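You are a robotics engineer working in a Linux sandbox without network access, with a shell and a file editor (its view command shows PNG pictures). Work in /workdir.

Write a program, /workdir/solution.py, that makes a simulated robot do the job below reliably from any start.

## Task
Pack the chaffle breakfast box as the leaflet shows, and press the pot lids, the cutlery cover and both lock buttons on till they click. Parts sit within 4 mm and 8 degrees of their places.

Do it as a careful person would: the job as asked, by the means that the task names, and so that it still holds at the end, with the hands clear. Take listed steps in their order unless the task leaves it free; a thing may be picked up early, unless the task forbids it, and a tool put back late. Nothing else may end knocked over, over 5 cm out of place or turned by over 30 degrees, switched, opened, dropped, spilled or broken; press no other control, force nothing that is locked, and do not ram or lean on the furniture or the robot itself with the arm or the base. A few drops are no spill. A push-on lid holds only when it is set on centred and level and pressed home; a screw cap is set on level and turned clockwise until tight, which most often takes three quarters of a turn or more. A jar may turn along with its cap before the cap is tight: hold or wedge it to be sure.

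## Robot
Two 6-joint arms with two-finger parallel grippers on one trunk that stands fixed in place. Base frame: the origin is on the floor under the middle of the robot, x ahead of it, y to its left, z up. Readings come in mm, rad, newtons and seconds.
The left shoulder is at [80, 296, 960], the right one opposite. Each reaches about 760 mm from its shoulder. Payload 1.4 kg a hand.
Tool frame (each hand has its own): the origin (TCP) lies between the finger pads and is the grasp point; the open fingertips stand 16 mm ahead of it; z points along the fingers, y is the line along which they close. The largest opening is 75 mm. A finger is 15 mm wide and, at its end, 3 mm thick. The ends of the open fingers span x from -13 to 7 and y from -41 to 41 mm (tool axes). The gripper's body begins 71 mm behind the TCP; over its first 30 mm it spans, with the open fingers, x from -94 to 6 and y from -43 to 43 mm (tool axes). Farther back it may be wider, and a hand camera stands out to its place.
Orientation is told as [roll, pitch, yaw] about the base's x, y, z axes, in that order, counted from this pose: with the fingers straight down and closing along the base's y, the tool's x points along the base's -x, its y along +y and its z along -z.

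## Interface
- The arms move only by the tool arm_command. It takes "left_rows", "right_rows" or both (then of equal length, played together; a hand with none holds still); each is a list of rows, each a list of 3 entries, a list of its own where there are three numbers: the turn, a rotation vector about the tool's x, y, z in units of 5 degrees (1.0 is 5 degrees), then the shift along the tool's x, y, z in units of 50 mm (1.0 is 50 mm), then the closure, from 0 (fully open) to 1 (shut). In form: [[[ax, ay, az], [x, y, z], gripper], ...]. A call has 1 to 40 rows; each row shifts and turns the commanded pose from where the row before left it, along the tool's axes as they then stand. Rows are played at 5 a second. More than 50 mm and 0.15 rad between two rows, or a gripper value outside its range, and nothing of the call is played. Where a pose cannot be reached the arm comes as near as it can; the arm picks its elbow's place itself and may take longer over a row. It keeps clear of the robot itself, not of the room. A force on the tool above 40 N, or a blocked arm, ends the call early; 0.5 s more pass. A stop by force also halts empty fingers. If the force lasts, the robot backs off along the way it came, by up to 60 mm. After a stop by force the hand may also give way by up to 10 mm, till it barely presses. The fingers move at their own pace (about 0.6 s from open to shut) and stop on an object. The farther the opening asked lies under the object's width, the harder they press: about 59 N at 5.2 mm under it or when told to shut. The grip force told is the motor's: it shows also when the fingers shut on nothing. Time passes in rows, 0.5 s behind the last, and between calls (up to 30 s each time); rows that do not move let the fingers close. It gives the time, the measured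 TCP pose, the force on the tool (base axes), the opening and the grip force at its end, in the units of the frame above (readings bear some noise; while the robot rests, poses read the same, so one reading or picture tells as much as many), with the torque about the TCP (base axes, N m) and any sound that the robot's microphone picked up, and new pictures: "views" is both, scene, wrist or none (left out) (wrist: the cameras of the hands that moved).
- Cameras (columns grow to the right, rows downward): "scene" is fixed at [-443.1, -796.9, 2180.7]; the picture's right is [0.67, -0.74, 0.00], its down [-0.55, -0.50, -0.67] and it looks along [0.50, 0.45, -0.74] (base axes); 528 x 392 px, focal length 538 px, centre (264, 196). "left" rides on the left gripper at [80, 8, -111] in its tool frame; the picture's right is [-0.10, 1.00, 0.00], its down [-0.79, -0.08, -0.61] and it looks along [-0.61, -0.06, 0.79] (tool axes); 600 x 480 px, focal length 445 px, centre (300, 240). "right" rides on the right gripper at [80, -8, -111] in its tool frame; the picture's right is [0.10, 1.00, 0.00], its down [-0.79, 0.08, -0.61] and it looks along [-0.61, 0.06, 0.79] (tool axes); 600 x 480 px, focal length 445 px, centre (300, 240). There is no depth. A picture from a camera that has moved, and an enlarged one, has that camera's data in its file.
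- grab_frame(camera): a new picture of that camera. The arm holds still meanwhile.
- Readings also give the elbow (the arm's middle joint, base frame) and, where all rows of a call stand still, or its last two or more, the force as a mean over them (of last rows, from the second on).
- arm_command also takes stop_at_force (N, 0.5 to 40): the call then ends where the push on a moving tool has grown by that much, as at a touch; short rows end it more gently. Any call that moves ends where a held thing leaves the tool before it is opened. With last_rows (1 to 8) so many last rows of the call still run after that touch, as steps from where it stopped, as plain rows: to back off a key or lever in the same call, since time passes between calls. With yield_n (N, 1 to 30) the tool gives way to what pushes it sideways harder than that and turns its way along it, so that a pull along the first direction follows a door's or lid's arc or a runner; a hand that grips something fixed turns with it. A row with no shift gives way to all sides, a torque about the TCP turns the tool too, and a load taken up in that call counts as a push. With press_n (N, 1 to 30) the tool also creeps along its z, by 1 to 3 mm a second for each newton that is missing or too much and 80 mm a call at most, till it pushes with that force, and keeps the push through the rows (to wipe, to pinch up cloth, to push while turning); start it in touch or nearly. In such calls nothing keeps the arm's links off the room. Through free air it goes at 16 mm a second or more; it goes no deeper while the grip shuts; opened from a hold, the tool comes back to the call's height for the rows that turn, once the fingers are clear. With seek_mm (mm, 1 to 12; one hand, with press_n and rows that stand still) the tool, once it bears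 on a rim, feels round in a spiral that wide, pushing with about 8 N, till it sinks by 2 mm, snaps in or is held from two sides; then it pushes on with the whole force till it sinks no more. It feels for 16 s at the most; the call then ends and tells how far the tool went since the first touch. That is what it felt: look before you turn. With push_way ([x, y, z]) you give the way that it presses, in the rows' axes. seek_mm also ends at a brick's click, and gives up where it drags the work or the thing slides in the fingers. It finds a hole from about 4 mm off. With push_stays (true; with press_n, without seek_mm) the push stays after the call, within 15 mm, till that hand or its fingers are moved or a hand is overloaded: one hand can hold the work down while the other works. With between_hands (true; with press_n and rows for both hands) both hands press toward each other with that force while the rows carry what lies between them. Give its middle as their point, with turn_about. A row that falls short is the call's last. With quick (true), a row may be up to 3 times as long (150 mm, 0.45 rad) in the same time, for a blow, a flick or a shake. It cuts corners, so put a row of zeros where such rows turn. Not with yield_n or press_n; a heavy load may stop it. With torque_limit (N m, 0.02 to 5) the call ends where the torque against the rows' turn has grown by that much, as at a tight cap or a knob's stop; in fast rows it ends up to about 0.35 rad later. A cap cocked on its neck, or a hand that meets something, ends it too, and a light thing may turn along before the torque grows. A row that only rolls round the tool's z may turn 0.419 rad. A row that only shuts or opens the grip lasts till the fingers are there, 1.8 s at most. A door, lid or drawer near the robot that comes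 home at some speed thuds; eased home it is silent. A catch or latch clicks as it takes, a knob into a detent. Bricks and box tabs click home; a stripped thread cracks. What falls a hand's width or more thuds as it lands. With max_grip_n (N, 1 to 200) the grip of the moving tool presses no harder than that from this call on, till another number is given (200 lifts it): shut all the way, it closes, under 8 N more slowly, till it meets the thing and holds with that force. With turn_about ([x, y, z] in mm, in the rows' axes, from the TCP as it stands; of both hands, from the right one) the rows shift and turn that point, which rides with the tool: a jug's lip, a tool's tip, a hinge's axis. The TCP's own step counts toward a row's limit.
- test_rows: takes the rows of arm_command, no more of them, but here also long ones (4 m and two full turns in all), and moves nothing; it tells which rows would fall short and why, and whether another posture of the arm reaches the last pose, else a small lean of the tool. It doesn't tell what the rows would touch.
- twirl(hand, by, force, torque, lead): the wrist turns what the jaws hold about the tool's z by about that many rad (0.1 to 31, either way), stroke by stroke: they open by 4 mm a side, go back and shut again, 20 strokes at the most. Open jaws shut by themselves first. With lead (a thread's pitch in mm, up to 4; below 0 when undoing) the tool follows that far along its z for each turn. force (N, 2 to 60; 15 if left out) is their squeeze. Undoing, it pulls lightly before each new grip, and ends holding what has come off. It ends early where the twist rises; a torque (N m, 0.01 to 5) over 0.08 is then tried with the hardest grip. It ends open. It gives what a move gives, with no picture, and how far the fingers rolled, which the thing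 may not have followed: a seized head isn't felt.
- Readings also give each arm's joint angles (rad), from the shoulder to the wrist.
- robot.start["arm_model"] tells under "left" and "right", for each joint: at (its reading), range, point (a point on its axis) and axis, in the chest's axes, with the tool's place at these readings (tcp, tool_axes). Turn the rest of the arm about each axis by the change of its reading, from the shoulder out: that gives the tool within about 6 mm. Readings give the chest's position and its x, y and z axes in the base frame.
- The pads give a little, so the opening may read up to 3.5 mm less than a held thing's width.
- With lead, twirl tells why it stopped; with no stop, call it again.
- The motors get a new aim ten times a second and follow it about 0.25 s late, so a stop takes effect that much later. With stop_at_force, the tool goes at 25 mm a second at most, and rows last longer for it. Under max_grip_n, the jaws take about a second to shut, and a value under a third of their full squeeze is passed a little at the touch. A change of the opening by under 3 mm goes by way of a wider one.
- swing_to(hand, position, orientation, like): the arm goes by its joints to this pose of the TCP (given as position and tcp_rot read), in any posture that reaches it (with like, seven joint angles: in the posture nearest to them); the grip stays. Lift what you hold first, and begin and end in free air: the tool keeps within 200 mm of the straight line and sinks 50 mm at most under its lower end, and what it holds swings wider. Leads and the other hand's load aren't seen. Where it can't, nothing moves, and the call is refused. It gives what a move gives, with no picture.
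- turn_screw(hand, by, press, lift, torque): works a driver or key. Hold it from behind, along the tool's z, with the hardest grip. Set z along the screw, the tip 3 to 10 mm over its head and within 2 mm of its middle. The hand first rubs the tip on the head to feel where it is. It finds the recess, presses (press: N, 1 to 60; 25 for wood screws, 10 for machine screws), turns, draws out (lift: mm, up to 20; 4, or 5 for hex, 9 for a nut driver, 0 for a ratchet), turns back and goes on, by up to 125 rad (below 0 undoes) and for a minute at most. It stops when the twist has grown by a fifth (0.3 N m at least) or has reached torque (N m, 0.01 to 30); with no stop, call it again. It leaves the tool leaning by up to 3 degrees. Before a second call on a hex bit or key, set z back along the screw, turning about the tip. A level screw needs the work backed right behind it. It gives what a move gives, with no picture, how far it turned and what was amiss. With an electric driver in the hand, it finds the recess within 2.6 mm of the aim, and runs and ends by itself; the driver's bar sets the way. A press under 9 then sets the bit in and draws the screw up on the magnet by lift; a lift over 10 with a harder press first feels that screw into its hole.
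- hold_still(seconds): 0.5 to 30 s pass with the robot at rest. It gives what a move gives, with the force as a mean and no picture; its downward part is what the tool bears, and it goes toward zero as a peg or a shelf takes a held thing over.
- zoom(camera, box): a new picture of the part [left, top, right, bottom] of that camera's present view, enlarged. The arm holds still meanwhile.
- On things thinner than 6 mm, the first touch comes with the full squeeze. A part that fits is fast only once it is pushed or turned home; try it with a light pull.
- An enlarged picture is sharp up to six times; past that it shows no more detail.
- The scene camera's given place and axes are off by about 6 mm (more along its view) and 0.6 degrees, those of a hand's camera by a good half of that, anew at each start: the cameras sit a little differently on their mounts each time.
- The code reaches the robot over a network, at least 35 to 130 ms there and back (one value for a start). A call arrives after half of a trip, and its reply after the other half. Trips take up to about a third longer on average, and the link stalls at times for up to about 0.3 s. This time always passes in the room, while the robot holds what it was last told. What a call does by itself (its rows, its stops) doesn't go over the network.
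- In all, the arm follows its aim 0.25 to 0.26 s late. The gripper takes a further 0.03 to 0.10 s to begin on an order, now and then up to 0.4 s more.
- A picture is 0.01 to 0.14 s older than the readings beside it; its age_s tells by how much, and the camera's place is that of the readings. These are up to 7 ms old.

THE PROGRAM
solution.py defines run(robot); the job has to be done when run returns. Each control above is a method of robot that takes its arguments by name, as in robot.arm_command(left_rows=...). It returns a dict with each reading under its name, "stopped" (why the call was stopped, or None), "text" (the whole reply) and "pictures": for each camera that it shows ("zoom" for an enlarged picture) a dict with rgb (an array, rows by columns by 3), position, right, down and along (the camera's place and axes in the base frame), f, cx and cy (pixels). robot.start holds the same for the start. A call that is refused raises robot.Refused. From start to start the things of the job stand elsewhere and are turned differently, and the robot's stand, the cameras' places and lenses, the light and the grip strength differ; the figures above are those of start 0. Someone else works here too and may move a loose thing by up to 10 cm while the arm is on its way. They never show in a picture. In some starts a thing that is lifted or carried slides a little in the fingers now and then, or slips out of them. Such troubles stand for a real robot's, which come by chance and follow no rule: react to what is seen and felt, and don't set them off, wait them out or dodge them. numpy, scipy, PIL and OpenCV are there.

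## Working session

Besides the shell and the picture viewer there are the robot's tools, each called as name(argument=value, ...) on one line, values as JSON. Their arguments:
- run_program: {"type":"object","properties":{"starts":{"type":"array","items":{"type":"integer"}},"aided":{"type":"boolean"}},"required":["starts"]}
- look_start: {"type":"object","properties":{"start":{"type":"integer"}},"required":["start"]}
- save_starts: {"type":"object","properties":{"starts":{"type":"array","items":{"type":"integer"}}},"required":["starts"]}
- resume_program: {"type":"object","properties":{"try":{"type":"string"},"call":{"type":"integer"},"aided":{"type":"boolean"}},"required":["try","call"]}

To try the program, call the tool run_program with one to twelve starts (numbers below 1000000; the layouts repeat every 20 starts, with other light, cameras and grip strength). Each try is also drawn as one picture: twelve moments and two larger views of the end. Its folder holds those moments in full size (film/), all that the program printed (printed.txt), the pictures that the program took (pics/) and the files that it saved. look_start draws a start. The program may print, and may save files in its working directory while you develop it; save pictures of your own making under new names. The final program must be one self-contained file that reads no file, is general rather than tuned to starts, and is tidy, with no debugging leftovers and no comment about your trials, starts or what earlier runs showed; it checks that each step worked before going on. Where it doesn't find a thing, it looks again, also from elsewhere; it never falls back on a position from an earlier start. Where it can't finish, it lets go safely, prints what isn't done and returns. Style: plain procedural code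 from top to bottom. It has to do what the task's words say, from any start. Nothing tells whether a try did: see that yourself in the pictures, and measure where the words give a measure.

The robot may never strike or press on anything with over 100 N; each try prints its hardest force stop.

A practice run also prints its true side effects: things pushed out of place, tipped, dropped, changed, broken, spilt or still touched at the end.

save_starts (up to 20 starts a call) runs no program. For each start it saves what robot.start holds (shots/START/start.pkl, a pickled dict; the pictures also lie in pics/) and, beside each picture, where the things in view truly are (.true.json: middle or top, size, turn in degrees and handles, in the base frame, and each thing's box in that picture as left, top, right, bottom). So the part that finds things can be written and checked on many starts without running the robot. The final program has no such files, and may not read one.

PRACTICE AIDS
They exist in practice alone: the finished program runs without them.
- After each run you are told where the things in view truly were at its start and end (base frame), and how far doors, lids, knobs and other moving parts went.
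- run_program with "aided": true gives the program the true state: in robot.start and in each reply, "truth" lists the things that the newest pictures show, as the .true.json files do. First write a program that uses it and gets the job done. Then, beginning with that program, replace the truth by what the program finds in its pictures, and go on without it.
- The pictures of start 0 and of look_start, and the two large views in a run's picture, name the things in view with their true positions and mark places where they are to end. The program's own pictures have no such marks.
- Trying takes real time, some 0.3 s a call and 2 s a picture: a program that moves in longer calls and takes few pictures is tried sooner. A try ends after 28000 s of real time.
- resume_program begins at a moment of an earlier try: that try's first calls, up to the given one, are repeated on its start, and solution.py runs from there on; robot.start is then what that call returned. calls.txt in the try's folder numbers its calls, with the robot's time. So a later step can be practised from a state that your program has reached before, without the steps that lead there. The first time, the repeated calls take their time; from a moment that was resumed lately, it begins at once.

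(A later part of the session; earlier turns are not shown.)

```bash
cd /workdir; cat src/b_models.py
```

```text
# ---------------------------------------------------------------- what the parts look like

# Hue (degrees) and strength are measured from the table's own colour; brightness is on a log scale.
COLOURS = {      # hue from, to; strength from, to; brightness from
    'table': (-360, 720, -1, 0.085, 3.9), 'white': (25, 85, 0.115, 0.38, 4.3), 'green': (92, 130, 0.4, 9, 0),
    'teal': (155, 185, 0.3, 9, 0), 'blue': (192, 230, 0.22, 9, 0), 'pale blue': (175, 240, 0.085, 0.33, 4.3),
    'yellow': (67, 90, 0.7, 9, 0), 'orange': (39, 66, 0.82, 9, 0), 'golden': (46, 69, 0.66, 1.3, 0),
    'brown': (21, 42, 0.42, 0.98, 0), 'red': (-8, 20, 0.55, 9, 0), 'wood': (40, 78, 0.3, 0.8, 0),
    'warm': (5, 75, 0.25, 9, 0), 'greenish': (85, 150, 0.12, 9, 0), 'pale': (-360, 720, 0.07, 0.36, 3.8)}


def kind(colour, pieces, lines=(), spin=None, flip=True, lying=(), **more):
    """A part of convex pieces that stands on its origin; lines are further edges to be seen on it.

    It looks alike when turned about its spin axis, and with flip when turned end for end.
    It can also lie rolled over by the angles in lying.
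    """
    hull = np.vstack(pieces)
    size, middle = np.ptp(hull, axis=0), (hull.min(0) + hull.max(0)) / 2
    alike = about(2, np.array([0, np.pi] if flip and spin != 2 else [0.]))
    if spin is not None:
        alike = (alike[:, None] @ shift(*middle) @ about(spin, np.arange(0, 360, 5) * DEG) @ shift(*-middle)).reshape(-1, 4, 4)
    rests = about(0, np.array([0., *lying]) * DEG) @ shift(*-middle)
    rests[:, 2, 3] -= apply(rests, hull)[..., 2].min(1)
    few = hull[np.unique((hull @ (directions(-3, -1, 0, 1, 3) / size).T).argmax(0))]
    cloud = np.vstack([few] + [(few + np.roll(few, k, 0)) / 2 for k in (1, 3)])
    return {'colour': colour, 'sign': (colour, 0.5), 'solids': [solid(corners, -0.3) for corners in pieces], 'hull': few, 'cloud': cloud,
            'outlines': [(corners, colour) for corners in pieces] + [(corners, None) for corners in lines],
            'size': size, 'middle': middle, 'spin': spin, 'flip': flip and spin != 2, 'alike': alike, 'rests': rests, **more}


def tub(a, b, r, heights):
    return np.vstack([disc(r, heights, n=12) + [x, y, 0] for x in (a - r, r - a) for y in (b - r, r - b)])


def slot(x, y, length, gap, thick, top, foot=3.):
    """Two ribs with chamfered tops, running along x."""
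    section = [(0, foot), (thick, foot), (thick, top), (thick - 0.4, top), (0, top - 3.7)]
    return [np.array([(x + e * length / 2, y + s * (gap / 2 + v), z) for e in (1, -1) for v, z in section]) for s in (1, -1)]


def turned(profile, n=32):
    """A round body from pairs of radius and height."""
    return np.vstack([disc(r, (z,), n=n) for r, z in profile])


FLOOR, RIM = 3., 61.2
CHAFFLE_ROWS, SAUSAGE_ROWS, DIVIDER_ROWS = (26, -2, -30, -58), (-27.7, -62), (48, -5)
RINGS, RING_ROW, PINS = (29.7, 81.7), 38.3, (-123.3, 123.3)


def box_kind():
    a, b, wall = 111., 82.8, 2.5
    ribs = [rib for y in CHAFFLE_ROWS for rib in slot(-55.2, y, 50.2, 15.5, 2.4, 18)]
    ribs += [rib for y in SAUSAGE_ROWS for rib in slot(55.2, y, 40, 22.5, 2.4, 11.9)]
    for s, y in zip((-1, 1), DIVIDER_ROWS):
        ribs += slot(s * 17, y, 18, 4.3, 2.6, 17.4) + slot(s * (a - wall - 3.1), y, 6.2, 4.3, 2.6, 54.8)
        ribs += [rib[:, [1, 0, 2]] for rib in slot(s * (b - wall - 3.1), 0, 6.2, 4.3, 2.6, 54.8)]
    tabs = [rounded(block(s * (a - 1), s * 133, -12.4, 12.4, 54.4, 59.8), 1.2) for s in (1, -1)]
    pins = [turned([(3, RIM), (3, 73.7), (1.4, 76.6)], 12) + [x, 0, 0] for x in PINS]
    rings = [disc(23.3, (FLOOR, 10.1), x, RING_ROW) for x in RINGS]
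    walls = [block(-a + 2, a - 2, s * (b - wall), s * (b - 0.2), 0.5, RIM - 0.3) for s in (1, -1)]
    walls += [block(s * (a - wall), s * (a - 0.2), -b + 2, b - 2, 0.5, RIM - 0.3) for s in (1, -1)]
    profile = ((1.9, 0), (0.6, 0.6), (0, 1.9), (0, RIM - 1.3), (0.4, RIM - 0.4), (1.3, RIM))
    outlines = [(np.vstack([tub(a - k, b - k, 5.5 - k, (z,)) for k, z in profile]), 'white'), (tub(a - 2.15, b - 2.15, 4, (RIM - 0.4,)), None)]
    outlines += list(zip(rings + tabs, ('orange', 'pale blue', 'white', 'white'))) + [(c, None) for c in pins + ribs]
    return kind('white', walls + ribs + tabs + pins + [block(-a + 2, a - 2, -b + 2, b - 2, 0.5, FLOOR - 0.5)],
                outlines=outlines, hull=block(-a, a, -b, b, 0, RIM))


def divider(length):
    return np.vstack([block(-length / 2, length / 2, -1.5, 1.5, 3, 54), block(3 - length / 2, length / 2 - 3, -1.5, 1.5, 0, 0)])


def chaffle_kind():
    a = np.linspace(0, np.pi, 17)
    body = np.vstack([np.c_[r * np.cos(a), np.full(17, y), r * np.sin(a)] for r, y in ((44.1, -6.4), (46.4, -2.8), (46.4, 2.8), (44.1, 6.4))])
    return kind('golden', [body], lying=[90], outlines=[(body, 'warm')])


def sausage_kind():
    profile = [(r, s * x) for s in (1, -1) for r, x in ((9.9, 37.5), (7.5, 44), (2.9, 46.3))]
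    return kind('brown', [turned(profile, 16)[:, ::-1] + [0, 0, 9.7]], spin=0)


def lid_kind():
    tabs = [block(s * 110.3, s * 134, -13.6, 13.6, 0, 4.9) for s in (1, -1)]
    plate, tray = block(-110.8, 110.8, -82.7, 82.7, 0, 4.2), block(-77.7, 77.7, -24.8, 24.8, 4.2, 16.7)
    walls = [block(-77.7, 77.7, y - 1.3, y + 1.3, 4.2, 16.7) for y in (-23.5, 0, 23.5)]
    walls += [block(s * 75.1, s * 77.7, -24.8, 24.8, 4.2, 16.7) for s in (1, -1)]
    lines = [tray, tray[1::2]] + [disc(4.1, (4.9,), x) for x in PINS] + [panel(-75.1, 75.1, s * 1.3, s * 22.2, 16.7) for s in (1, -1)]
    return kind('teal', [plate] + tabs + walls, outlines=[(c, 'teal') for c in [plate] + tabs] + [(c, None) for c in lines], hull=plate)


def cutlery_kind(colour, head):
    pieces = [rounded(block(-69.5, 19.5, -3.9, 3.9, 1.5, 7.5), 1.5), block(20, 37, -3.2, 3.2, 0.3, 4), head]
    return kind(colour, pieces, flip=False, hull=block(-71, 71, -5.4, 5.4, 0, 8))


def rack_kind():
    ribs = [rib for y in (-48, -16, 16, 48) for rib in slot(0, y, 60, 16, 2.5, 22, 6)]
    base = block(-50.5, 50.5, -63, 63, 0, 6)
    return kind('white', [base] + ribs, outlines=[(base, 'white')] + [(rib, None) for rib in ribs], sign=('white', 0.25))


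BEARERS = ('rack', 'board', 'stand', 'lid', 'cover')
STAND = [block(-60, 60, -48, 48, 0, 8)] + [rib for y in (-32, 0, 32) for rib in slot(0, y, 83, 4, 4, 24, 8)]
IN_STAND = [('long divider', shift(0, 32, 8)), ('short divider', shift(0, 0, 8)), ('short divider', shift(0, -32, 8))]
KINDS = {
    'box': box_kind(), 'rack': rack_kind(), 'stand': kind('wood', STAND, outlines=[(STAND[0], 'wood')]),
    'board': kind('wood', [block(-57, 57, -44, 44, 0, 9)]),
    'long divider': kind('green', [divider(157)], lying=[90], outlines=[(divider(157), 'greenish')]),
    'short divider': kind('green', [divider(103)], lying=[90], outlines=[(divider(103), 'greenish')]),
    'dividers': kind('green', [divider(length) + [0, y, 8] for length, y in ((157, 32), (103, 0), (103, -32))], flip=False),
    'sausage': sausage_kind(), 'chaffle': chaffle_kind(), 'lid': lid_kind(),
    'ice pack': kind('blue', [rounded(block(-41.7, 41.7, -7.6, 7.6, 4.3, 48.7), 4.3)], lying=[90]),
    'syrup pot': kind('warm', [disc(19.1, (0, 37.6))], [disc(17.7, (37.6,))], spin=2, full=True),
    'cheese pot': kind('pale', [disc(19.1, (0, 37.6))], [disc(17.7, (37.6,))], spin=2, full=True, sign=('white', 0.85)),
    'pot lid': kind('green', [turned([(22.6, 0), (22.6, 9), (22, 10.7)])], spin=2),
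    'button': kind('red', [turned([(10, 0), (10, 12.4), (9.55, 14.3)], 24)], spin=2),
    'fork': cutlery_kind('yellow', block(35.3, 71, -9, 9, 0.5, 3.5)),
    'spoon': cutlery_kind('orange', disc(1, (1.5, 4.5)) * [18, 9, 1] + [53, 0, 0]),
    'cover': kind('white', [block(-81.8, 81.8, -28.6, 28.6, 0, 11.6)])}
KINDS['dividers']['rests'] = np.eye(4)[None]
```

```bash
cd /workdir; cat src/i_observing.py
```

```text
# ---------------------------------------------------------------- close looks

def follow(part, pose):
    """Gives a part a new pose; what sits on it goes along."""
    for rider in PARTS:
        if rider.get('on') is part:
            follow(rider, pose @ inverse(part['pose']) @ rider['pose'])
    part['pose'] = pose


def update_held():
    for hand, arm in ARMS.items():
        if arm['part']:
            arm['part']['pose'] = tool_pose(hand) @ arm['part']['grasp']


def around(part, without=()):
    """The solids of the other parts that may hide it."""
    return solids_of(near(centre_of(part), [p for p in PARTS if p['pose'] is not None and not any(p is w for w in (part, *without))], 200))


def resting(part, mm=2., degrees=2., loose=0.4):
    """The prior for a part that stands on something; loose is how far its height and lean may differ."""
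    if part.get('on') and part['on']['kind'] == 'stand':
        return prior_at(part['pose'], np.zeros(3), part['pose'], mm, 0.8, loose, 6, loose / 2, 0.8)
    return prior_at(part['pose'], KINDS[part['kind']]['middle'], np.eye(4), mm, mm, loose, loose / 2, loose / 2, degrees)


def gripped(part, mm=1.5, degrees=1.5):
    """The prior for a part between the fingers."""
    return prior_at(part['pose'], inverse(part['grasp'])[:3, 3], tool_pose(part['hand']), mm, 0.8, mm, 1.2, degrees, 1.2)


def bearers(base):
    """A part and what it sits on, with their priors, from the bottom up; one that has been packed starts from its seat."""
    if base is None:
        return []
    if base.get('done'):
        follow(base, base['on']['pose'] @ base['seat'])
    spreads = {'box': (1.5, 0.6, 0.2), 'stand': (1.5, 2, 0.1), 'lid': (0.7, 0.4, 0.3)}.get(base['kind'], (1.5, 2))
    return bearers(base.get('on')) + [(base, resting(base, *spreads))]


def seen_as(part):
    """The shape by which a part is best seen, and the solids that may hide it. The stand's dividers and the box's lid count with it."""
    these = [rider for rider in riders(part) if part['kind'] == 'stand' or rider['kind'] == 'lid' and rider.get('done')]
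    return with_riders(part, these), around(part, these + [top for rider in these for top in riders(rider)])


def fit_part(part, views, prior, reaches=(10, 7, 5, 3, 2, 2), start=None):
    shape, others = seen_as(part)
    return track(shape, part['pose'] if start is None else start, views, prior, reaches, others, part['pose'])


def fit_widely(part, views, prior, pose):
    """Fits a part that is expected at a pose, from several starts if the first fit is poor."""
    shape, others = seen_as(part)
    enough, gain = (0.68, 0.12) if part['kind'] == 'box' else (0.82, 0.08)
    best = first = track(shape, pose, views, prior, (10, 7, 5, 3, 2, 2), others)
    for move in np.kron(np.eye(6)[[3, 1, 0, 5][('divider' not in part['kind']):]], [[1], [-1]]) * [3 + 0.06 * shape['size'][0], 4, 0, 0.17, 0, 0.06]:
        if best[2] > enough or first[3] <= 25:
            break
        fit = track(shape, pose @ screw(move), views, prior, (13, 9, 6, 4, 2, 2), others, pose)
        if fit[2] > max(best[2], first[2] + gain, 0.5) and fit[3] > 0.6 * first[3]:
            best = fit
    return best


def observe(views, things):
    """Corrects the poses of parts by what the hands see from where they stand.

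    Each part comes with its prior, which holds it to the one before it if it sits on that.
    Returns for each hand what leads from its computed pose to its true one, and for each part
    the share of its outline that was found (not a number where too little of it is in sight to tell).
    """
    update_held()
    n, hands, supports, move = 6 * len(things), list(SIDE), [], np.eye(4)
    H = block_diag(np.zeros((n, n)), *[np.linalg.inv(spread_at(tool_pose(h), 0.8, 0.2)) for h in hands])
    g, floor = np.zeros(n + 12), np.linalg.inv(weights(0.15, 0.15, 0.15, 0.1, 0.1, 0.1))
    for k, (part, prior) in enumerate(things):
        local, own, borne = adjoint(inverse(part['pose'])), np.eye(6, n + 12, 6 * k), k > 0 and part.get('on') is things[k - 1][0]
        J = own - local @ adjoint(part['on']['pose']) @ np.eye(6, n + 12, 6 * k - 6) if borne else own
        H, move = H + J.T @ prior @ J, move if borne else np.eye(4)
        pose, _, support, count, evidence = fit_widely(part, views, prior, move @ part['pose'])
        supports.append(support if count > 25 else np.nan)
        if support > 0.35:
            move, offset = pose @ inverse(part['pose']), unscrew(inverse(part['pose']) @ pose)
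            for view, information, pull in evidence:
                J = own + sum(sign * local @ np.eye(6, n + 12, n + 6 * hands.index(h)) for h, sign in ((part['hand'], 1), (view['hand'], -1)) if h)
                term = np.linalg.solve(np.eye(6) + information @ floor, np.c_[information, pull + information @ offset])
                H, g = H + J.T @ term[:, :6] @ J, g + J.T @ term[:, 6]
    steps = np.linalg.solve(H, g).reshape(-1, 6)
    for (part, _), pose in zip(things, [part['pose'] @ screw(step) for (part, _), step in zip(things, steps)]):
        follow(part, pose)
        if part['hand']:
            part['grasp'] = inverse(tool_pose(part['hand'])) @ pose
    tools = {h: tool_pose(h) for h in hands}
    return {h: tools[h] @ screw(adjoint(inverse(tools[h])) @ step) @ inverse(tools[h]) for h, step in zip(hands, steps[-2:])}, supports


def riders(part):
    return [other for other in PARTS if other.get('on') is part and other['pose'] is not None]


def with_riders(part, these=None):
    """The shape of a part together with all that sits on it, or with these of its riders."""
    shape = dict(KINDS[part['kind']])
    for rider in riders(part) if these is None else these:
        M, more = inverse(part['pose']) @ rider['pose'], with_riders(rider)
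        shape.update(outlines=shape['outlines'] + [(apply(M, corners), colour) for corners, colour in more['outlines']],
                     solids=shape['solids'] + moved(M, more['solids']), colour=shape['colour'] + '+' + more['colour'],
                     **{key: np.vstack([shape[key], apply(M, more[key])]) for key in ('hull', 'cloud')})
    return shape


def lowest(part):
    return lowest(part['on']) if part.get('on') else part


def find_again(part, views, reach=20):
    """Finds a part that has been pushed by about so far, with what sits on it; tells whether it did."""
    shape, middle = with_riders(part), centre_of(part)
    others = solids_of([p for p in near(middle, standing([part]), 200) if lowest(p) is not part and lowest(part) is not p])
    x, y, yaw = (RANDOM.normal(size=(50 * reach, 3)) * [reach, reach, 0.35] * RANDOM.choice([0.3, 1], (50 * reach, 3))).T
    poses = shift(middle[0] + x, middle[1] + y, middle[2]) @ about(2, yaw) @ shift(*-middle) @ part['pose']
    spread = adjoint(inverse(part['pose']) @ shift(*middle))[:, [0, 1, 5]] * [5, 5, 0.07]
    hunted = hunt(shape, poses, views, [hunting_maps(view, shape, others) for view in views], spread, rounds=4)[0]
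    fits = []
    for pose in [*hunted[:12:4], *poses[np.argsort(np.hypot(x, y) + 60 * abs(yaw))[:600:50]]]:
        prior = prior_at(pose, shape['middle'], np.eye(4), 12, 12, 0.2, 0.05, 0.05, 12)
        fits.append(track(shape, pose, views, prior, (18, 12, 8, 5, 3, 2, 2), others))
        if fits[-1][2] > 0.7 and fits[-1][3] > 40:
            break
    pose, _, support, count, _ = max(fits, key=lambda fit: fit[2] * min(fit[3], 40))
    found = support > (0.42 if part['kind'] == 'stand' else 0.55) and count > 25
    if found:
        follow(part, pose)
    return found


def find_in_hand(part, views, enough=0.7):
    """Whether a part is seen between the fingers; finds it there if it has slid or turned."""
    update_held()
    shape, tool = KINDS[part['kind']], tool_pose(part['hand'])
    loose = prior_at(part['pose'], inverse(part['grasp'])[:3, 3], tool, 12, 1.2, 12, 2, 20, 2)
    unmoved, best = fit_part(part, views, gripped(part)), fit_part(part, views, loose, (16, 12, 8, 5, 3, 2, 2))
    if max(unmoved[2], best[2]) < enough:
        moves = RANDOM.normal(size=(1200, 6)) * [9, 0.5, 9, 0.02, 0.3, 0.02] * RANDOM.choice([0.4, 1, 2], (1200, 1))
        starts, spread = tool @ screw(moves) @ part['grasp'], adjoint(inverse(part['grasp'])) * [4, 0.5, 4, 0.02, 0.1, 0.02]
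        hunted = hunt(shape, starts, views, [hunting_maps(view, shape) for view in views], spread)[0]
        for start in [*hunted[:9:3], *starts[abs(moves[:, 4]) < 0.25][:10 * len(views)]]:
            best = max(best, fit_part(part, views, loose, (16, 12, 8, 5, 3, 2, 2), start), key=lambda fit: fit[2] * min(fit[3], 40))
            if best[2] > enough + 0.05:
                break
    if best[2] > max(unmoved[2] + (0.04 if len(views) > 1 else 0.2), 0.48):
        part['grasp'] = inverse(tool) @ best[0]
    return max(unmoved[2], best[2]) > 0.48


def watch(hand, points, busy, hiding):
    """A picture of points from beside the other arm, which takes the given joint angles meanwhile; none if it cannot be had."""
    maps, other, middle = relief(), OTHER[hand], points.mean(0)
    q = np.vstack([true_joints(hand), camera_choices(hand, middle, (200, 450), maps)])
    for angles in busy:
        q = q[arm_gap(hand, q, angles) > 38]
    if not len(q):
        return []
    seen, rays = in_sight(hand, q, points)
    across = norm(np.cross(unit(rays.mean(1)), unit(middle - (tool_pose(other) @ mount(other))[:3, 3])))
    sideways = abs(unit(rays.mean(1)) @ tool_pose(other)[:3, 1])
    marks = 0.7 * across + 0.5 * sideways - norm(rays.mean(1)) / 400 - 0.15 * effort(hand, q) + 0.2 * (effort(hand, q) == 0)
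    some = np.argsort(-marks - 3 * seen.mean(1) + RANDOM.normal(size=len(q)) * 0.3 * (effort(hand, q) > 0))[:60]
    solids = hiding + arm_solids(other, links(other, true_joints(other)), ARMS[other]['opening'])
    shown = [(seen[k] & ~hidden(points, points[0] - rays[k, 0], solids)).mean() for k in some]
    q = q[some[np.argsort(-marks[some] - 3 * np.array(shown))]]
    if effort(hand, q[0]) == 0:
        return [take(hand)]
    try:
        return [look_from(hand, q, maps)]
    except Setback:
        return []


def table_corners():
    return [f(np.argwhere(WORLD['table']), 0) + ORIGIN for f in (np.min, np.max)]


def look_ahead(hand, part, tool, maps):
    """A picture of a part, not too flat, from a pose that differs no more than need be from that of a tool."""
    moves = RANDOM.normal(size=(900, 6)) * [40, 40, 25, 0.25, 0.25, 0.25] * np.linspace(0, 1.8, 900)[:, None]
    turns = screw(moves * [0, 0, 0, 1, 1, 1])
    q = solve_joints(hand, shift(*(tool[:3, 3] + moves[:, :3]).T) @ turns @ shift(*-tool[:3, 3]) @ tool)
    good = np.flatnonzero(joint_room(hand, q) > 0.004)
    good = good[(headroom(hand, q[good], maps) > 3.9) & (body_gap(hand, q[good]) > 0)]
    if not len(good):
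        return take(hand)
    points = apply(part['pose'], KINDS[part['kind']]['cloud']) + [0, 0, 1]
    seen, rays = in_sight(hand, q[good], points)
    marks = 1.5 * np.minimum(-unit(rays.mean(1))[:, 2], 0.45) - norm(moves[good] / [400, 400, 400, 2.5, 2.5, 2.5])
    some, others = np.argsort(-marks - np.minimum(seen.mean(1), 0.75))[:150:3], around(part)
    shown = np.array([(seen[k] & ~hidden(points, points[0] - rays[k, 0], others)).mean() for k in some])
    return look_from(hand, q[good[some[np.argsort(-marks[some] - np.minimum(shown, 0.75))]]], maps)


def over_box(point, margin=0):
    return (abs(apply(inverse(WORLD['box']['pose']), [point])[0, :2]) < np.array([111, 83]) + margin).all()


def find_anyhow(name, views, low, high):
    """The pose of a part that may lean or lie on other things, in a list that is empty if it is not found."""
    shape, others = KINDS[name], standing()
    maps = [hunting_maps(view, shape, solids_of([p for p in others if KINDS[p['kind']]['colour'] == shape['colour']])) for view in views]
    points, shown, seen = RANDOM.uniform([*low, TABLE + 5], [*high, TABLE + 100], (80000, 3)), 0, 1
    for view, (colour, free) in zip(views, maps):
        u = pixels(view, apply(inverse(view['pose']), points)) + 1
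        shown, seen = shown + lookup(free, u) * lookup(colour, u), seen + lookup(free, u)
    points = points[np.argsort(-shown / seen)[:int(shape['size'][0] * 3)]]
    points = points[RANDOM.integers(len(points), size=6000)] + RANDOM.normal(size=(6000, 3)) * 0.08 * shape['size'][0] * [1, 1, 0.3]
    leans = RANDOM.normal(size=(6000, 6)) * [0, 0, 0, 1, 1, 0] * RANDOM.choice([0.1, 0.6], (6000, 1))
    poses = screw(leans) @ about(2, RANDOM.uniform(0, 2 * np.pi, 6000)) @ shape['rests'][RANDOM.integers(len(shape['rests']), size=6000)]
    poses = shift(*(points - apply(poses, [shape['middle']])[:, 0]).T) @ poses
    spread, fits = adjoint(shift(*shape['middle'])) * [6, 6, 6, 0.15, 0.15, 0.15], []
    for some in np.split(poses, 6):
        pose = hunt(shape, some, views, maps, spread, 7, 8)[0][0]
        middle = apply(pose, [shape['middle']])[0]
        prior = prior_at(pose, shape['middle'], np.eye(4), 10, 10, 10, 12, 12, 12)
        pose, _, support, count, _ = track(shape, pose, best_views(views, middle), prior, (14, 10, 7, 5, 3, 2, 2), solids_of(near(middle, others)))
        if support > 0.5 and count > 30 and not clashes(shape, pose, others):
            fits.append((support + np.mean([overlap(view, m, shape, pose[None])[0] for view, m in zip(views, maps)]), pose))
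    return [pose for mark, pose in sorted(fits, key=lambda fit: -fit[0])[:1] if mark > 0.62]


def surroundings(part):
    return [np.clip(centre_of(part)[:2] + way, *table_corners()) for way in (-140, 140)]


def check_around(part):
    """Looks whether the things around a part still stand where they did."""
    views = survey(*surroundings(part))
    for other in near(centre_of(part), standing(), 280):
        if not other.get('on') and other['kind'] not in ('rack', 'board'):
            support, count = fit_widely(other, best_views(views, centre_of(other)) or views, resting(other), other['pose'])[2:4]
            other['lost'] = support < 0.4 and count > 40


def refit_riders(part, views):
    """Fits what sits loosely on a part, each by itself, and notes which are not there any more."""
    for rider in [rider for rider in riders(part) if not rider.get('done')]:
        pose, _, support, count, _ = fit_widely(rider, views, resting(rider, 3, 3, 1), rider['pose'])
        rider['lost'] = support < 0.5 and count > 25
        if support > 0.5:
            follow(rider, pose)


def look_for_bearer(part):
    """Finds a part that bears others, and tells of those whether they are still on it."""
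    for _ in range(3):
        views = best_views(survey(*surroundings(part), 3), centre_of(part), 4)
        if views and (find_again(part, views, 15) or find_again(part, views, 70) or fit_part(part, views, resting(part))[2] > 0.55):
            return refit_riders(part, views)
    if part['kind'] != 'stand':
        raise Setback(f'the {part["kind"]} is not to be seen')


def look_for(part):
    """Finds a part that is not where it was: first nearby, then all over the table."""
    name, stretches = part['kind'], [(*table_corners(), 2)] * 2
    if name in ('box', 'stand') or riders(part):
        return look_for_bearer(part)
    for low, high, times in stretches if part['pose'] is None else [(*surroundings(part), 3)] + stretches:
        part['pose'], views = None, survey(low, high, times)
        found = [pose for pose in find(name, views, low - 40, high + 40) if not over_box(pose[:3, 3])]
        for pose in found or find_anyhow(name, views, low - 40, high + 40):
            part.update(pose=pose, found=True)
            stands = [p for p in near(centre_of(part), standing(), 70) if p['kind'] == 'stand' and 'divider' in name and pose[2, 2] > 0.9]
            part['on'] = WORLD['box'] if over_box(centre_of(part)) else stands[0] if stands else None
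            return None
    raise Setback(f'the {name} is not to be seen')
```

```bash
cd /workdir; cat src/k_job.py
```

```text
# ---------------------------------------------------------------- the job

# The leaflet's steps in their order: the part, what it goes on, and its seat there.
STEPS = ([('long divider', 'box', shift(z=FLOOR) @ about(2, np.pi / 2))]
         + [('short divider', 'box', shift(x, y, FLOOR)) for x, y in zip((-55, 55), DIVIDER_ROWS)]
         + [('sausage', 'box', shift(55.2, y, FLOOR + 0.2)) for y in SAUSAGE_ROWS[::-1]]
         + [('ice pack', 'box', shift(-55.2, 66.2, FLOOR))]
         + [('chaffle', 'box', shift(-55.2, y, FLOOR)) for y in CHAFFLE_ROWS]
         + [(pot, 'box', shift(x, RING_ROW, FLOOR)) for pot, x in zip(('syrup pot', 'cheese pot'), RINGS)]
         + [('pot lid', pot, shift(z=29)) for pot in ('syrup pot', 'cheese pot')]
         + [('lid', 'box', shift(z=RIM))]
         + [('button', 'box', shift(x, 0, RIM + 4.9)) for x in PINS]
         + [('fork', 'lid', shift(0, 11.8, 4.2)), ('spoon', 'lid', shift(0, -11.8, 4.2)), ('cover', 'lid', shift(z=7.3))])
FLAT = ('dividers', 'lid', 'ice pack', 'rack', 'cover', 'board', 'cheese pot', 'syrup pot', 'fork', 'spoon', 'pot lid', 'button')
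FIXED = ('rack', 'board', 'stand')


def lacking(name):
    return max(sum(step[0] == name for step in STEPS), 1) - sum(part['kind'] == name for part in PARTS)


def take_stock():
    """Looks over the table and finds all that is on it."""
    y, PARTS[1:] = WORLD['box']['pose'][1, 3], []
    views = survey((260, y - 520), (830, y + 600))
    map_table(views)
    low, high = table_corners()
    for names, flat in ((FLAT, True), (('ice pack', 'chaffle', 'sausage'), False)):
        for name in filter(lacking, names):
            PARTS.extend(dict(kind=name, pose=pose, hand=None) for pose in find(name, views, low - 40, high + 40, lacking(name), flat))
        if flat:
            recalibrate(views, list(PARTS))
    for stand in [part for part in PARTS if part['kind'] == 'dividers']:
        stand.update(kind='stand', place=stand['pose'])
        PARTS.extend(dict(kind=name, pose=stand['pose'] @ pose, hand=None, on=stand) for name, pose in IN_STAND)
    for part in PARTS:
        i, j = cells(apply(part['pose'], KINDS[part['kind']]['cloud']))
        if WORLD['fixtures'][i, j].max() > TABLE + 20:
            WORLD['fixtures'][:i.max() + 40, j.min() - 10:j.max() + 10] = TABLE
    for name, _, _ in STEPS:
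        if lacking(name):
            PARTS.append(dict(kind=name, pose=None, hand=None))
            with contextlib.suppress(Setback):
                look_for(PARTS[-1])


def choose_pick(part, task):
    """The hand and the grip for picking a part up, if any: one that can set it down too, or else pass it on."""
    name, maps, options = part['kind'], relief(), []
    taken = {hand: leavings(hand, name, task) for hand in SIDE}
    for hand in hands_for(part['pose']):
        grips = picks(hand, part, maps)
        if len(grips['mark']):
            options.append((top_mark(grips) - 20, hand, grips))
            if len(taken[hand]['mark']) and grips['sound'][0]:
                both = improved(hand, name, varied(grips, 250), [taking(part, maps), task])
                options.append((top_mark(both), hand, both))
    for mark, hand, grips in list(options):
        hope = mark + 20 + top_mark(taken[OTHER[hand]]) - 8
        if 'leave' not in grips and grips['sound'][:1].any() and hope > max(option[0] for option in options) and KINDS[name]['size'][0] > 60:
            plan = plan_handover(hand, name, grips, taken[OTHER[hand]], maps)
            if plan:
                options.append((plan['mark'] - 9.5, hand, plan['given']))
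    if not options:
        return None, None
    _, hand, grips = max(options, key=lambda option: (option[2]['sound'][:1].any(), option[0]))
    return hand, some_of(grips, [0])


def park(part, hands):
    """Stands a held part on the table, within reach of one of the hands."""
    task = parking(part, relief(), hands)
    way = way_down(part, task)
    if not len(way['mark']):
        raise Setback(f'there is no way to set the {part["kind"]} down')
    set_down(part, task, way['leave'])


def change_grip(part, task, direct):
    """Passes a held part on, or stands it on the table, if that makes for a better grip; tells whether it did."""
    hand, name, maps = part['hand'], part['kind'], relief()
    taken, large = leavings(OTHER[hand], name, task), KINDS[name]['size'][0] > 60
    if large and top_mark(taken) - 7.5 > top_mark(direct):
        plan = plan_handover(hand, name, in_hand(part), taken, maps)
        if plan and plan['taken']['mark'][0] - 7.5 > top_mark(direct):
            hand_over(part, plan)
            return True
    if len(direct['mark']):
        return False
    if 'divider' in name or part['which'] and name != 'lid':
        grips = best_of(square_grips(name, 1500))
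        plan = plan_handover(hand, name, in_hand(part), some_of(grips, grips['which'] == 0), maps)
        if plan:
            hand_over(part, plan)
            return True
    park(part, [hand if top_mark(leavings(hand, name, task)) > top_mark(taken) else OTHER[hand]])
    return True


def recover(trouble):
    """Gets the hands clear after a setback and finds what has been lost."""
    print('trying again, because', trouble)
    for hand, arm in ARMS.items():
        update_held()
        part, arm['sag'] = arm['part'], 0.3 * arm['sag']
        if part and not feels(hand, part['width']):
            part['lost'] = True
            let_go(hand, 15)
        elif part and part.pop('astray', False):
            park(part, [hand])
            part['lost'] = True
        if headroom(hand, true_joints(hand)[None], relief())[0] < 0:
            rise(hand, 20)
    for hand, arm in sorted(ARMS.items(), key=lambda item: bool(item[1]['part'])):
        if any(part.get('lost') for part in PARTS) if arm['part'] else arm_gap(hand, true_joints(hand)) < 60:
            stand_aside(hand)
    for part in PARTS:
        if part.get('lost') and part['pose'] is not None:
            look_for(part)
        part['lost'] = False


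def persist(action, *arguments, tries=10):
    """Does an action, and tries it anew after each setback."""
    trouble = None
    for _ in range(tries):
        try:
            if trouble:
                recover(trouble)
            return action(*arguments)
        except TROUBLES as setback:
            trouble = setback
    raise trouble


def take_up(part, task_for):
    """Picks a part up with a task in mind; a far one is first drawn near enough for a good grip."""
    while True:
        hand, grips = choose_pick(part, task_for(relief([part])))
        stand, sound = lowest(part), bool(hand) and grips['sound'][0]
        far = min(norm((centre_of(part) - shoulder(h))[:2]) for h in SIDE) > 510
        if sound or part.get('fetches', 0) >= (4 if stand['kind'] == 'stand' else 9):
            break
        if stand['kind'] == 'stand':
            fetch(part)
        elif far and stand is part and (not hand or top_mark(grips) < 1):
            draw_near(part)
        else:
            break
        part['fetches'] = part.get('fetches', 0) + 1
    if not hand:
        part['lost'] = True
        raise Setback(f'no hand can get hold of the {part["kind"]}')
    if sound and stand['kind'] == 'stand' and len(riders(stand)) == 1 and overturn(stand, 27):
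        turn_back(hand, part)
    else:
        grab(hand, part, grips)
        lift_out(hand, part, sound)


def deliver(part, task_for, base=None):
    """Takes a part to where a task wants it, changing the grip on the way if need be; returns the hand that left it."""
    for _ in range(4):
        if not part['hand']:
            take_up(part, task_for)
        hand, task = part['hand'], task_for(relief())
        way = way_down(part, task)
        if top_mark(way) > 2.5 or not change_grip(part, task, way):
            set_down(part, task, way['leave'], base)
            return hand
    raise Setback(f'no grip serves for the {part["kind"]}')


def box_goal():
    """Where the box is within easy reach with few things in the way, and those things."""
    box, others = WORLD['box']['pose'], [part for part in standing() if lowest(part) is not WORLD['box']]
    dx, dy = (v.ravel() for v in np.meshgrid(np.arange(0., -200, -5), np.arange(-100., 101, 10)))
    corners = apply(shift(dx, dy) @ box, panel(-55, 55, -65, 65, 0))[..., :2]
    far = np.min([norm(corners - shoulder(hand)[:2]) for hand in SIDE], 0).max(1)
    costs = (np.maximum(far - 500, 0) / 18) ** 2 + np.hypot(dx, dy) / 300 + (3 if riders(WORLD['box']) else 0.3) * (np.hypot(dx, dy) > 0)
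    costs += np.maximum(400 - box[0, 3] - dx, 0) / 50 * (dx < 0)
    costs[box[0, 3] + dx - 105 < table_corners()[0][0]] = np.inf
    waiting = [part for part in others if not part.get('done')]
    for name, on, seat in STEPS:
        for part in [part for part in waiting if part['kind'] == name and on == 'box'][:1]:
            waiting = [other for other in waiting if other is not part]
            reaches = {hand: norm((centre_of(part) - shoulder(hand))[:2]) for hand in SIDE}
            hands = [hand for hand in SIDE if reaches[hand] <= max(580, min(reaches.values()))]
            far = np.min([norm(((shift(dx, dy) @ box @ seat)[:, :3, 3] - shoulder(hand))[:, :2]) for hand in hands], 0)
            costs += np.clip((far - 550) / 60, 0, 1) * (2 if 'divider' in name else 0.8)
    shares, in_way = np.linspace(0.2, 1, 5)[:, None], []
    for part in others:
        points = apply(part['pose'], KINDS[part['kind']]['cloud'])
        local = abs(apply(inverse(shift(dx * shares, dy * shares) @ box), points)[..., :2]) - [111 + 24 * (points[:, 2].max() > TABLE + 48), 83]
        gaps = local.max(-1).min(-1)
        in_way.append((gaps.min(0) < min(6, gaps[:, dx ** 2 + dy ** 2 == 0].min() - 1)) | (gaps[-1] < (6 if part['kind'] in FIXED else 15)))
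        costs += in_way[-1] * (100 if part['kind'] in FIXED or 'divider' in part['kind'] else 1 + KINDS[part['kind']]['size'][0] / 150)
    k = costs.argmin()
    return shift(dx[k], dy[k]) @ box, [part for part, hit in zip(others, in_way) if hit[k] and part['kind'] not in FIXED]


def drag_box(goal):
    """Draws the box over the table by its wall."""
    box, maps, options = WORLD['box'], relief(), []
    move = shift(*(goal - box['pose'])[:2, 3], 0)
    for hand in [hand for hand in SIDE if not ARMS[hand]['part']]:
        grips = picks(hand, box, maps)
        ease = comfort(hand, move @ box['pose'] @ grips['tool'])
        options.append((hand, best_of({**grips, 'mark': np.where(ease > 0.2, grips['mark'] + ease, -np.inf)}, 1)))
    hand, grips = max(options, key=lambda option: top_mark(option[1]))
    if not len(grips['mark']):
        raise Setback('no hand can get hold of the box')
    grab(hand, box, grips)
    drag(hand, move @ tool_pose(hand), box, move @ box['pose'])
    last_look(hand, box, tool_pose(hand) @ shift(z=HOVER), relief())


def bring_box_near():
    """Draws the box to where the arms reach into all of it, having put aside what is in the way."""
    box = WORLD['box']
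    goal, in_way = box_goal()
    if riders(box):
        box['place'] = box['pose']
    if norm((goal - box['pose'])[:2, 3]) > 8:
        lane = [solid(np.vstack([apply(pose, block(-135, 135, -95, 95, 0, RIM)) for pose in (box['pose'], goal)]))]
        for part in [arm['part'] for arm in ARMS.values() if arm['part'] and in_way] + in_way:
            deliver(part, lambda maps: parking(part, maps, list(SIDE), lane))
        drag_box(goal)
    box['place'] = box['pose']


def seat_error(part, pose):
    """How far (mm) and by what angle (degrees) a part is off its seat; of cutlery, the roll is not judged."""
    shape = KINDS[part['kind']]
    turns = unscrew(inverse(pose) @ part['pose'] @ shape['alike'])[:, 3:] * [part['kind'] not in RELEASE, 1, 1]
    return centre_of(part) - apply(pose, [shape['middle']])[0], norm(turns).min() / DEG


def in_seat(part, pose):
    """Whether a part sits well enough. The ice pack has play between its walls, and no room for fingers."""
    miss, angle = seat_error(part, pose)
    return norm(miss[:2]) < (5.5 if part['kind'] in SNUG else 3.6) and miss[2] < 3 and angle < 7


def check_seat(hand, part, seat):
    """Looks from both hands whether a part that has just been let go sits as it should, or has caught on something."""
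    views, prior, pose = look_at_both(hand, part, [true_joints(hand)]), resting(part, 3, 4, 0.6), part['pose']
    seated, lean = fit_widely(part, views, prior, pose)[2], min(14 / KINDS[part['kind']]['size'][0], 0.17)
    if seated < 0.75:
        loose = resting(part, 3, 4, 10)
        fits = [fit_part(part, views, loose, start=pose @ shift(z=z) @ about(1, k * lean)) for z, k in ((0, 0), (7, 0), (7, 1), (7, -1))]
        pose, _, support, count, _ = max(fits, key=lambda fit: fit[2] * min(fit[3], 40))
        if support > max(seated + 0.1, 0.5) and count > 25:
            follow(part, pose)
            prior = loose
    if observe(views, bearers(part['on']) + [(part, prior)])[1][-1] < 0.35:
        part.update(lost=True, on=None)
        raise Setback(f'the {part["kind"]} is not in its seat')
    if not in_seat(part, part['on']['pose'] @ seat):
        raise Setback(f'the {part["kind"]} sits askew')


def pack(part, base, seat):
    """Puts a part into its seat, unless it has just been found there, and presses it home if it is to click."""
    name = part['kind']
    if part.pop('found', False) and not part['hand'] and in_seat(part, base['pose'] @ seat):
        part.update(on=base, seat=seat)
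    else:
        hand = deliver(part, lambda maps: seating(part, base['pose'] @ seat, maps), base)
        if name not in PRESSED or not part['clicked']:
            check_seat(hand, part, seat)
    if name in PRESSED and not part.get('clicked') and not press_home(part):
        part['presses'] = part.get('presses', 0) + 1
        if part['presses'] < 2 or seat_error(part, base['pose'] @ seat)[0][2] > 1:
            raise Setback(f'the {name} has not clicked')
    part['done'] = True
    for arm in ARMS.values():
        arm['shunned'].clear()


def do_step(name, on, seat):
    """One step of the leaflet, with the part of its kind that is best to be had."""
    box, base = WORLD['box'], next(part for part in PARTS if part['kind'] == on)
    if 'place' not in box or norm((box['pose'] - box['place'])[:2, 3]) > 25:
        bring_box_near()

    def distance(part):
        return min(norm(centre_of(part) - shoulder(hand)) for hand in SIDE) * (-1 if 'divider' in name else 1)
    waiting = [part for part in PARTS if part['kind'] == name and not part.get('done')]
    if all(part['pose'] is None for part in waiting):
        look_for(waiting[0])
    part = min((part for part in waiting if part['pose'] is not None), key=lambda part: (not part['hand'], part.get('on') is not base, distance(part)))
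    if name == 'lid' and not part['hand'] and part['pose'][1, 0] > 0:
        part['pose'] = part['pose'] @ about(2, np.pi)
    pack(part, base, seat)


def make_ready():
    """Finds the box, calibrates both arms on it and takes stock of the table."""
    persist(find_box)
    for hand in ('right', 'left'):
        persist(calibrate_arm, hand)
        persist(travel, hand, home(hand))
    persist(take_stock, tries=3)


def make_safe():
    """Sets down what the hands hold and takes them clear of the table."""
    for hand, arm in ARMS.items():
        with contextlib.suppress(*TROUBLES):
            if arm['part']:
                persist(park, arm['part'], [hand], tries=2)
        with contextlib.suppress(*TROUBLES):
            grip(hand, max(arm['opening'], 30))
            arm['part'] = None
            if headroom(hand, true_joints(hand)[None], relief())[0] < 0:
                rise(hand, 20)
            travel(hand, home(hand))


def run(robot):
    left = list(STEPS)
    try:
        begin(robot)
        make_ready()
        while left:
            persist(do_step, *left[0])
            left.pop(0)
    except TROUBLES as trouble:
        print('stopped, because', trouble)
    make_safe()
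    print('not in place: ' + ', '.join(step[0] for step in left) if left else 'the box is packed')
```

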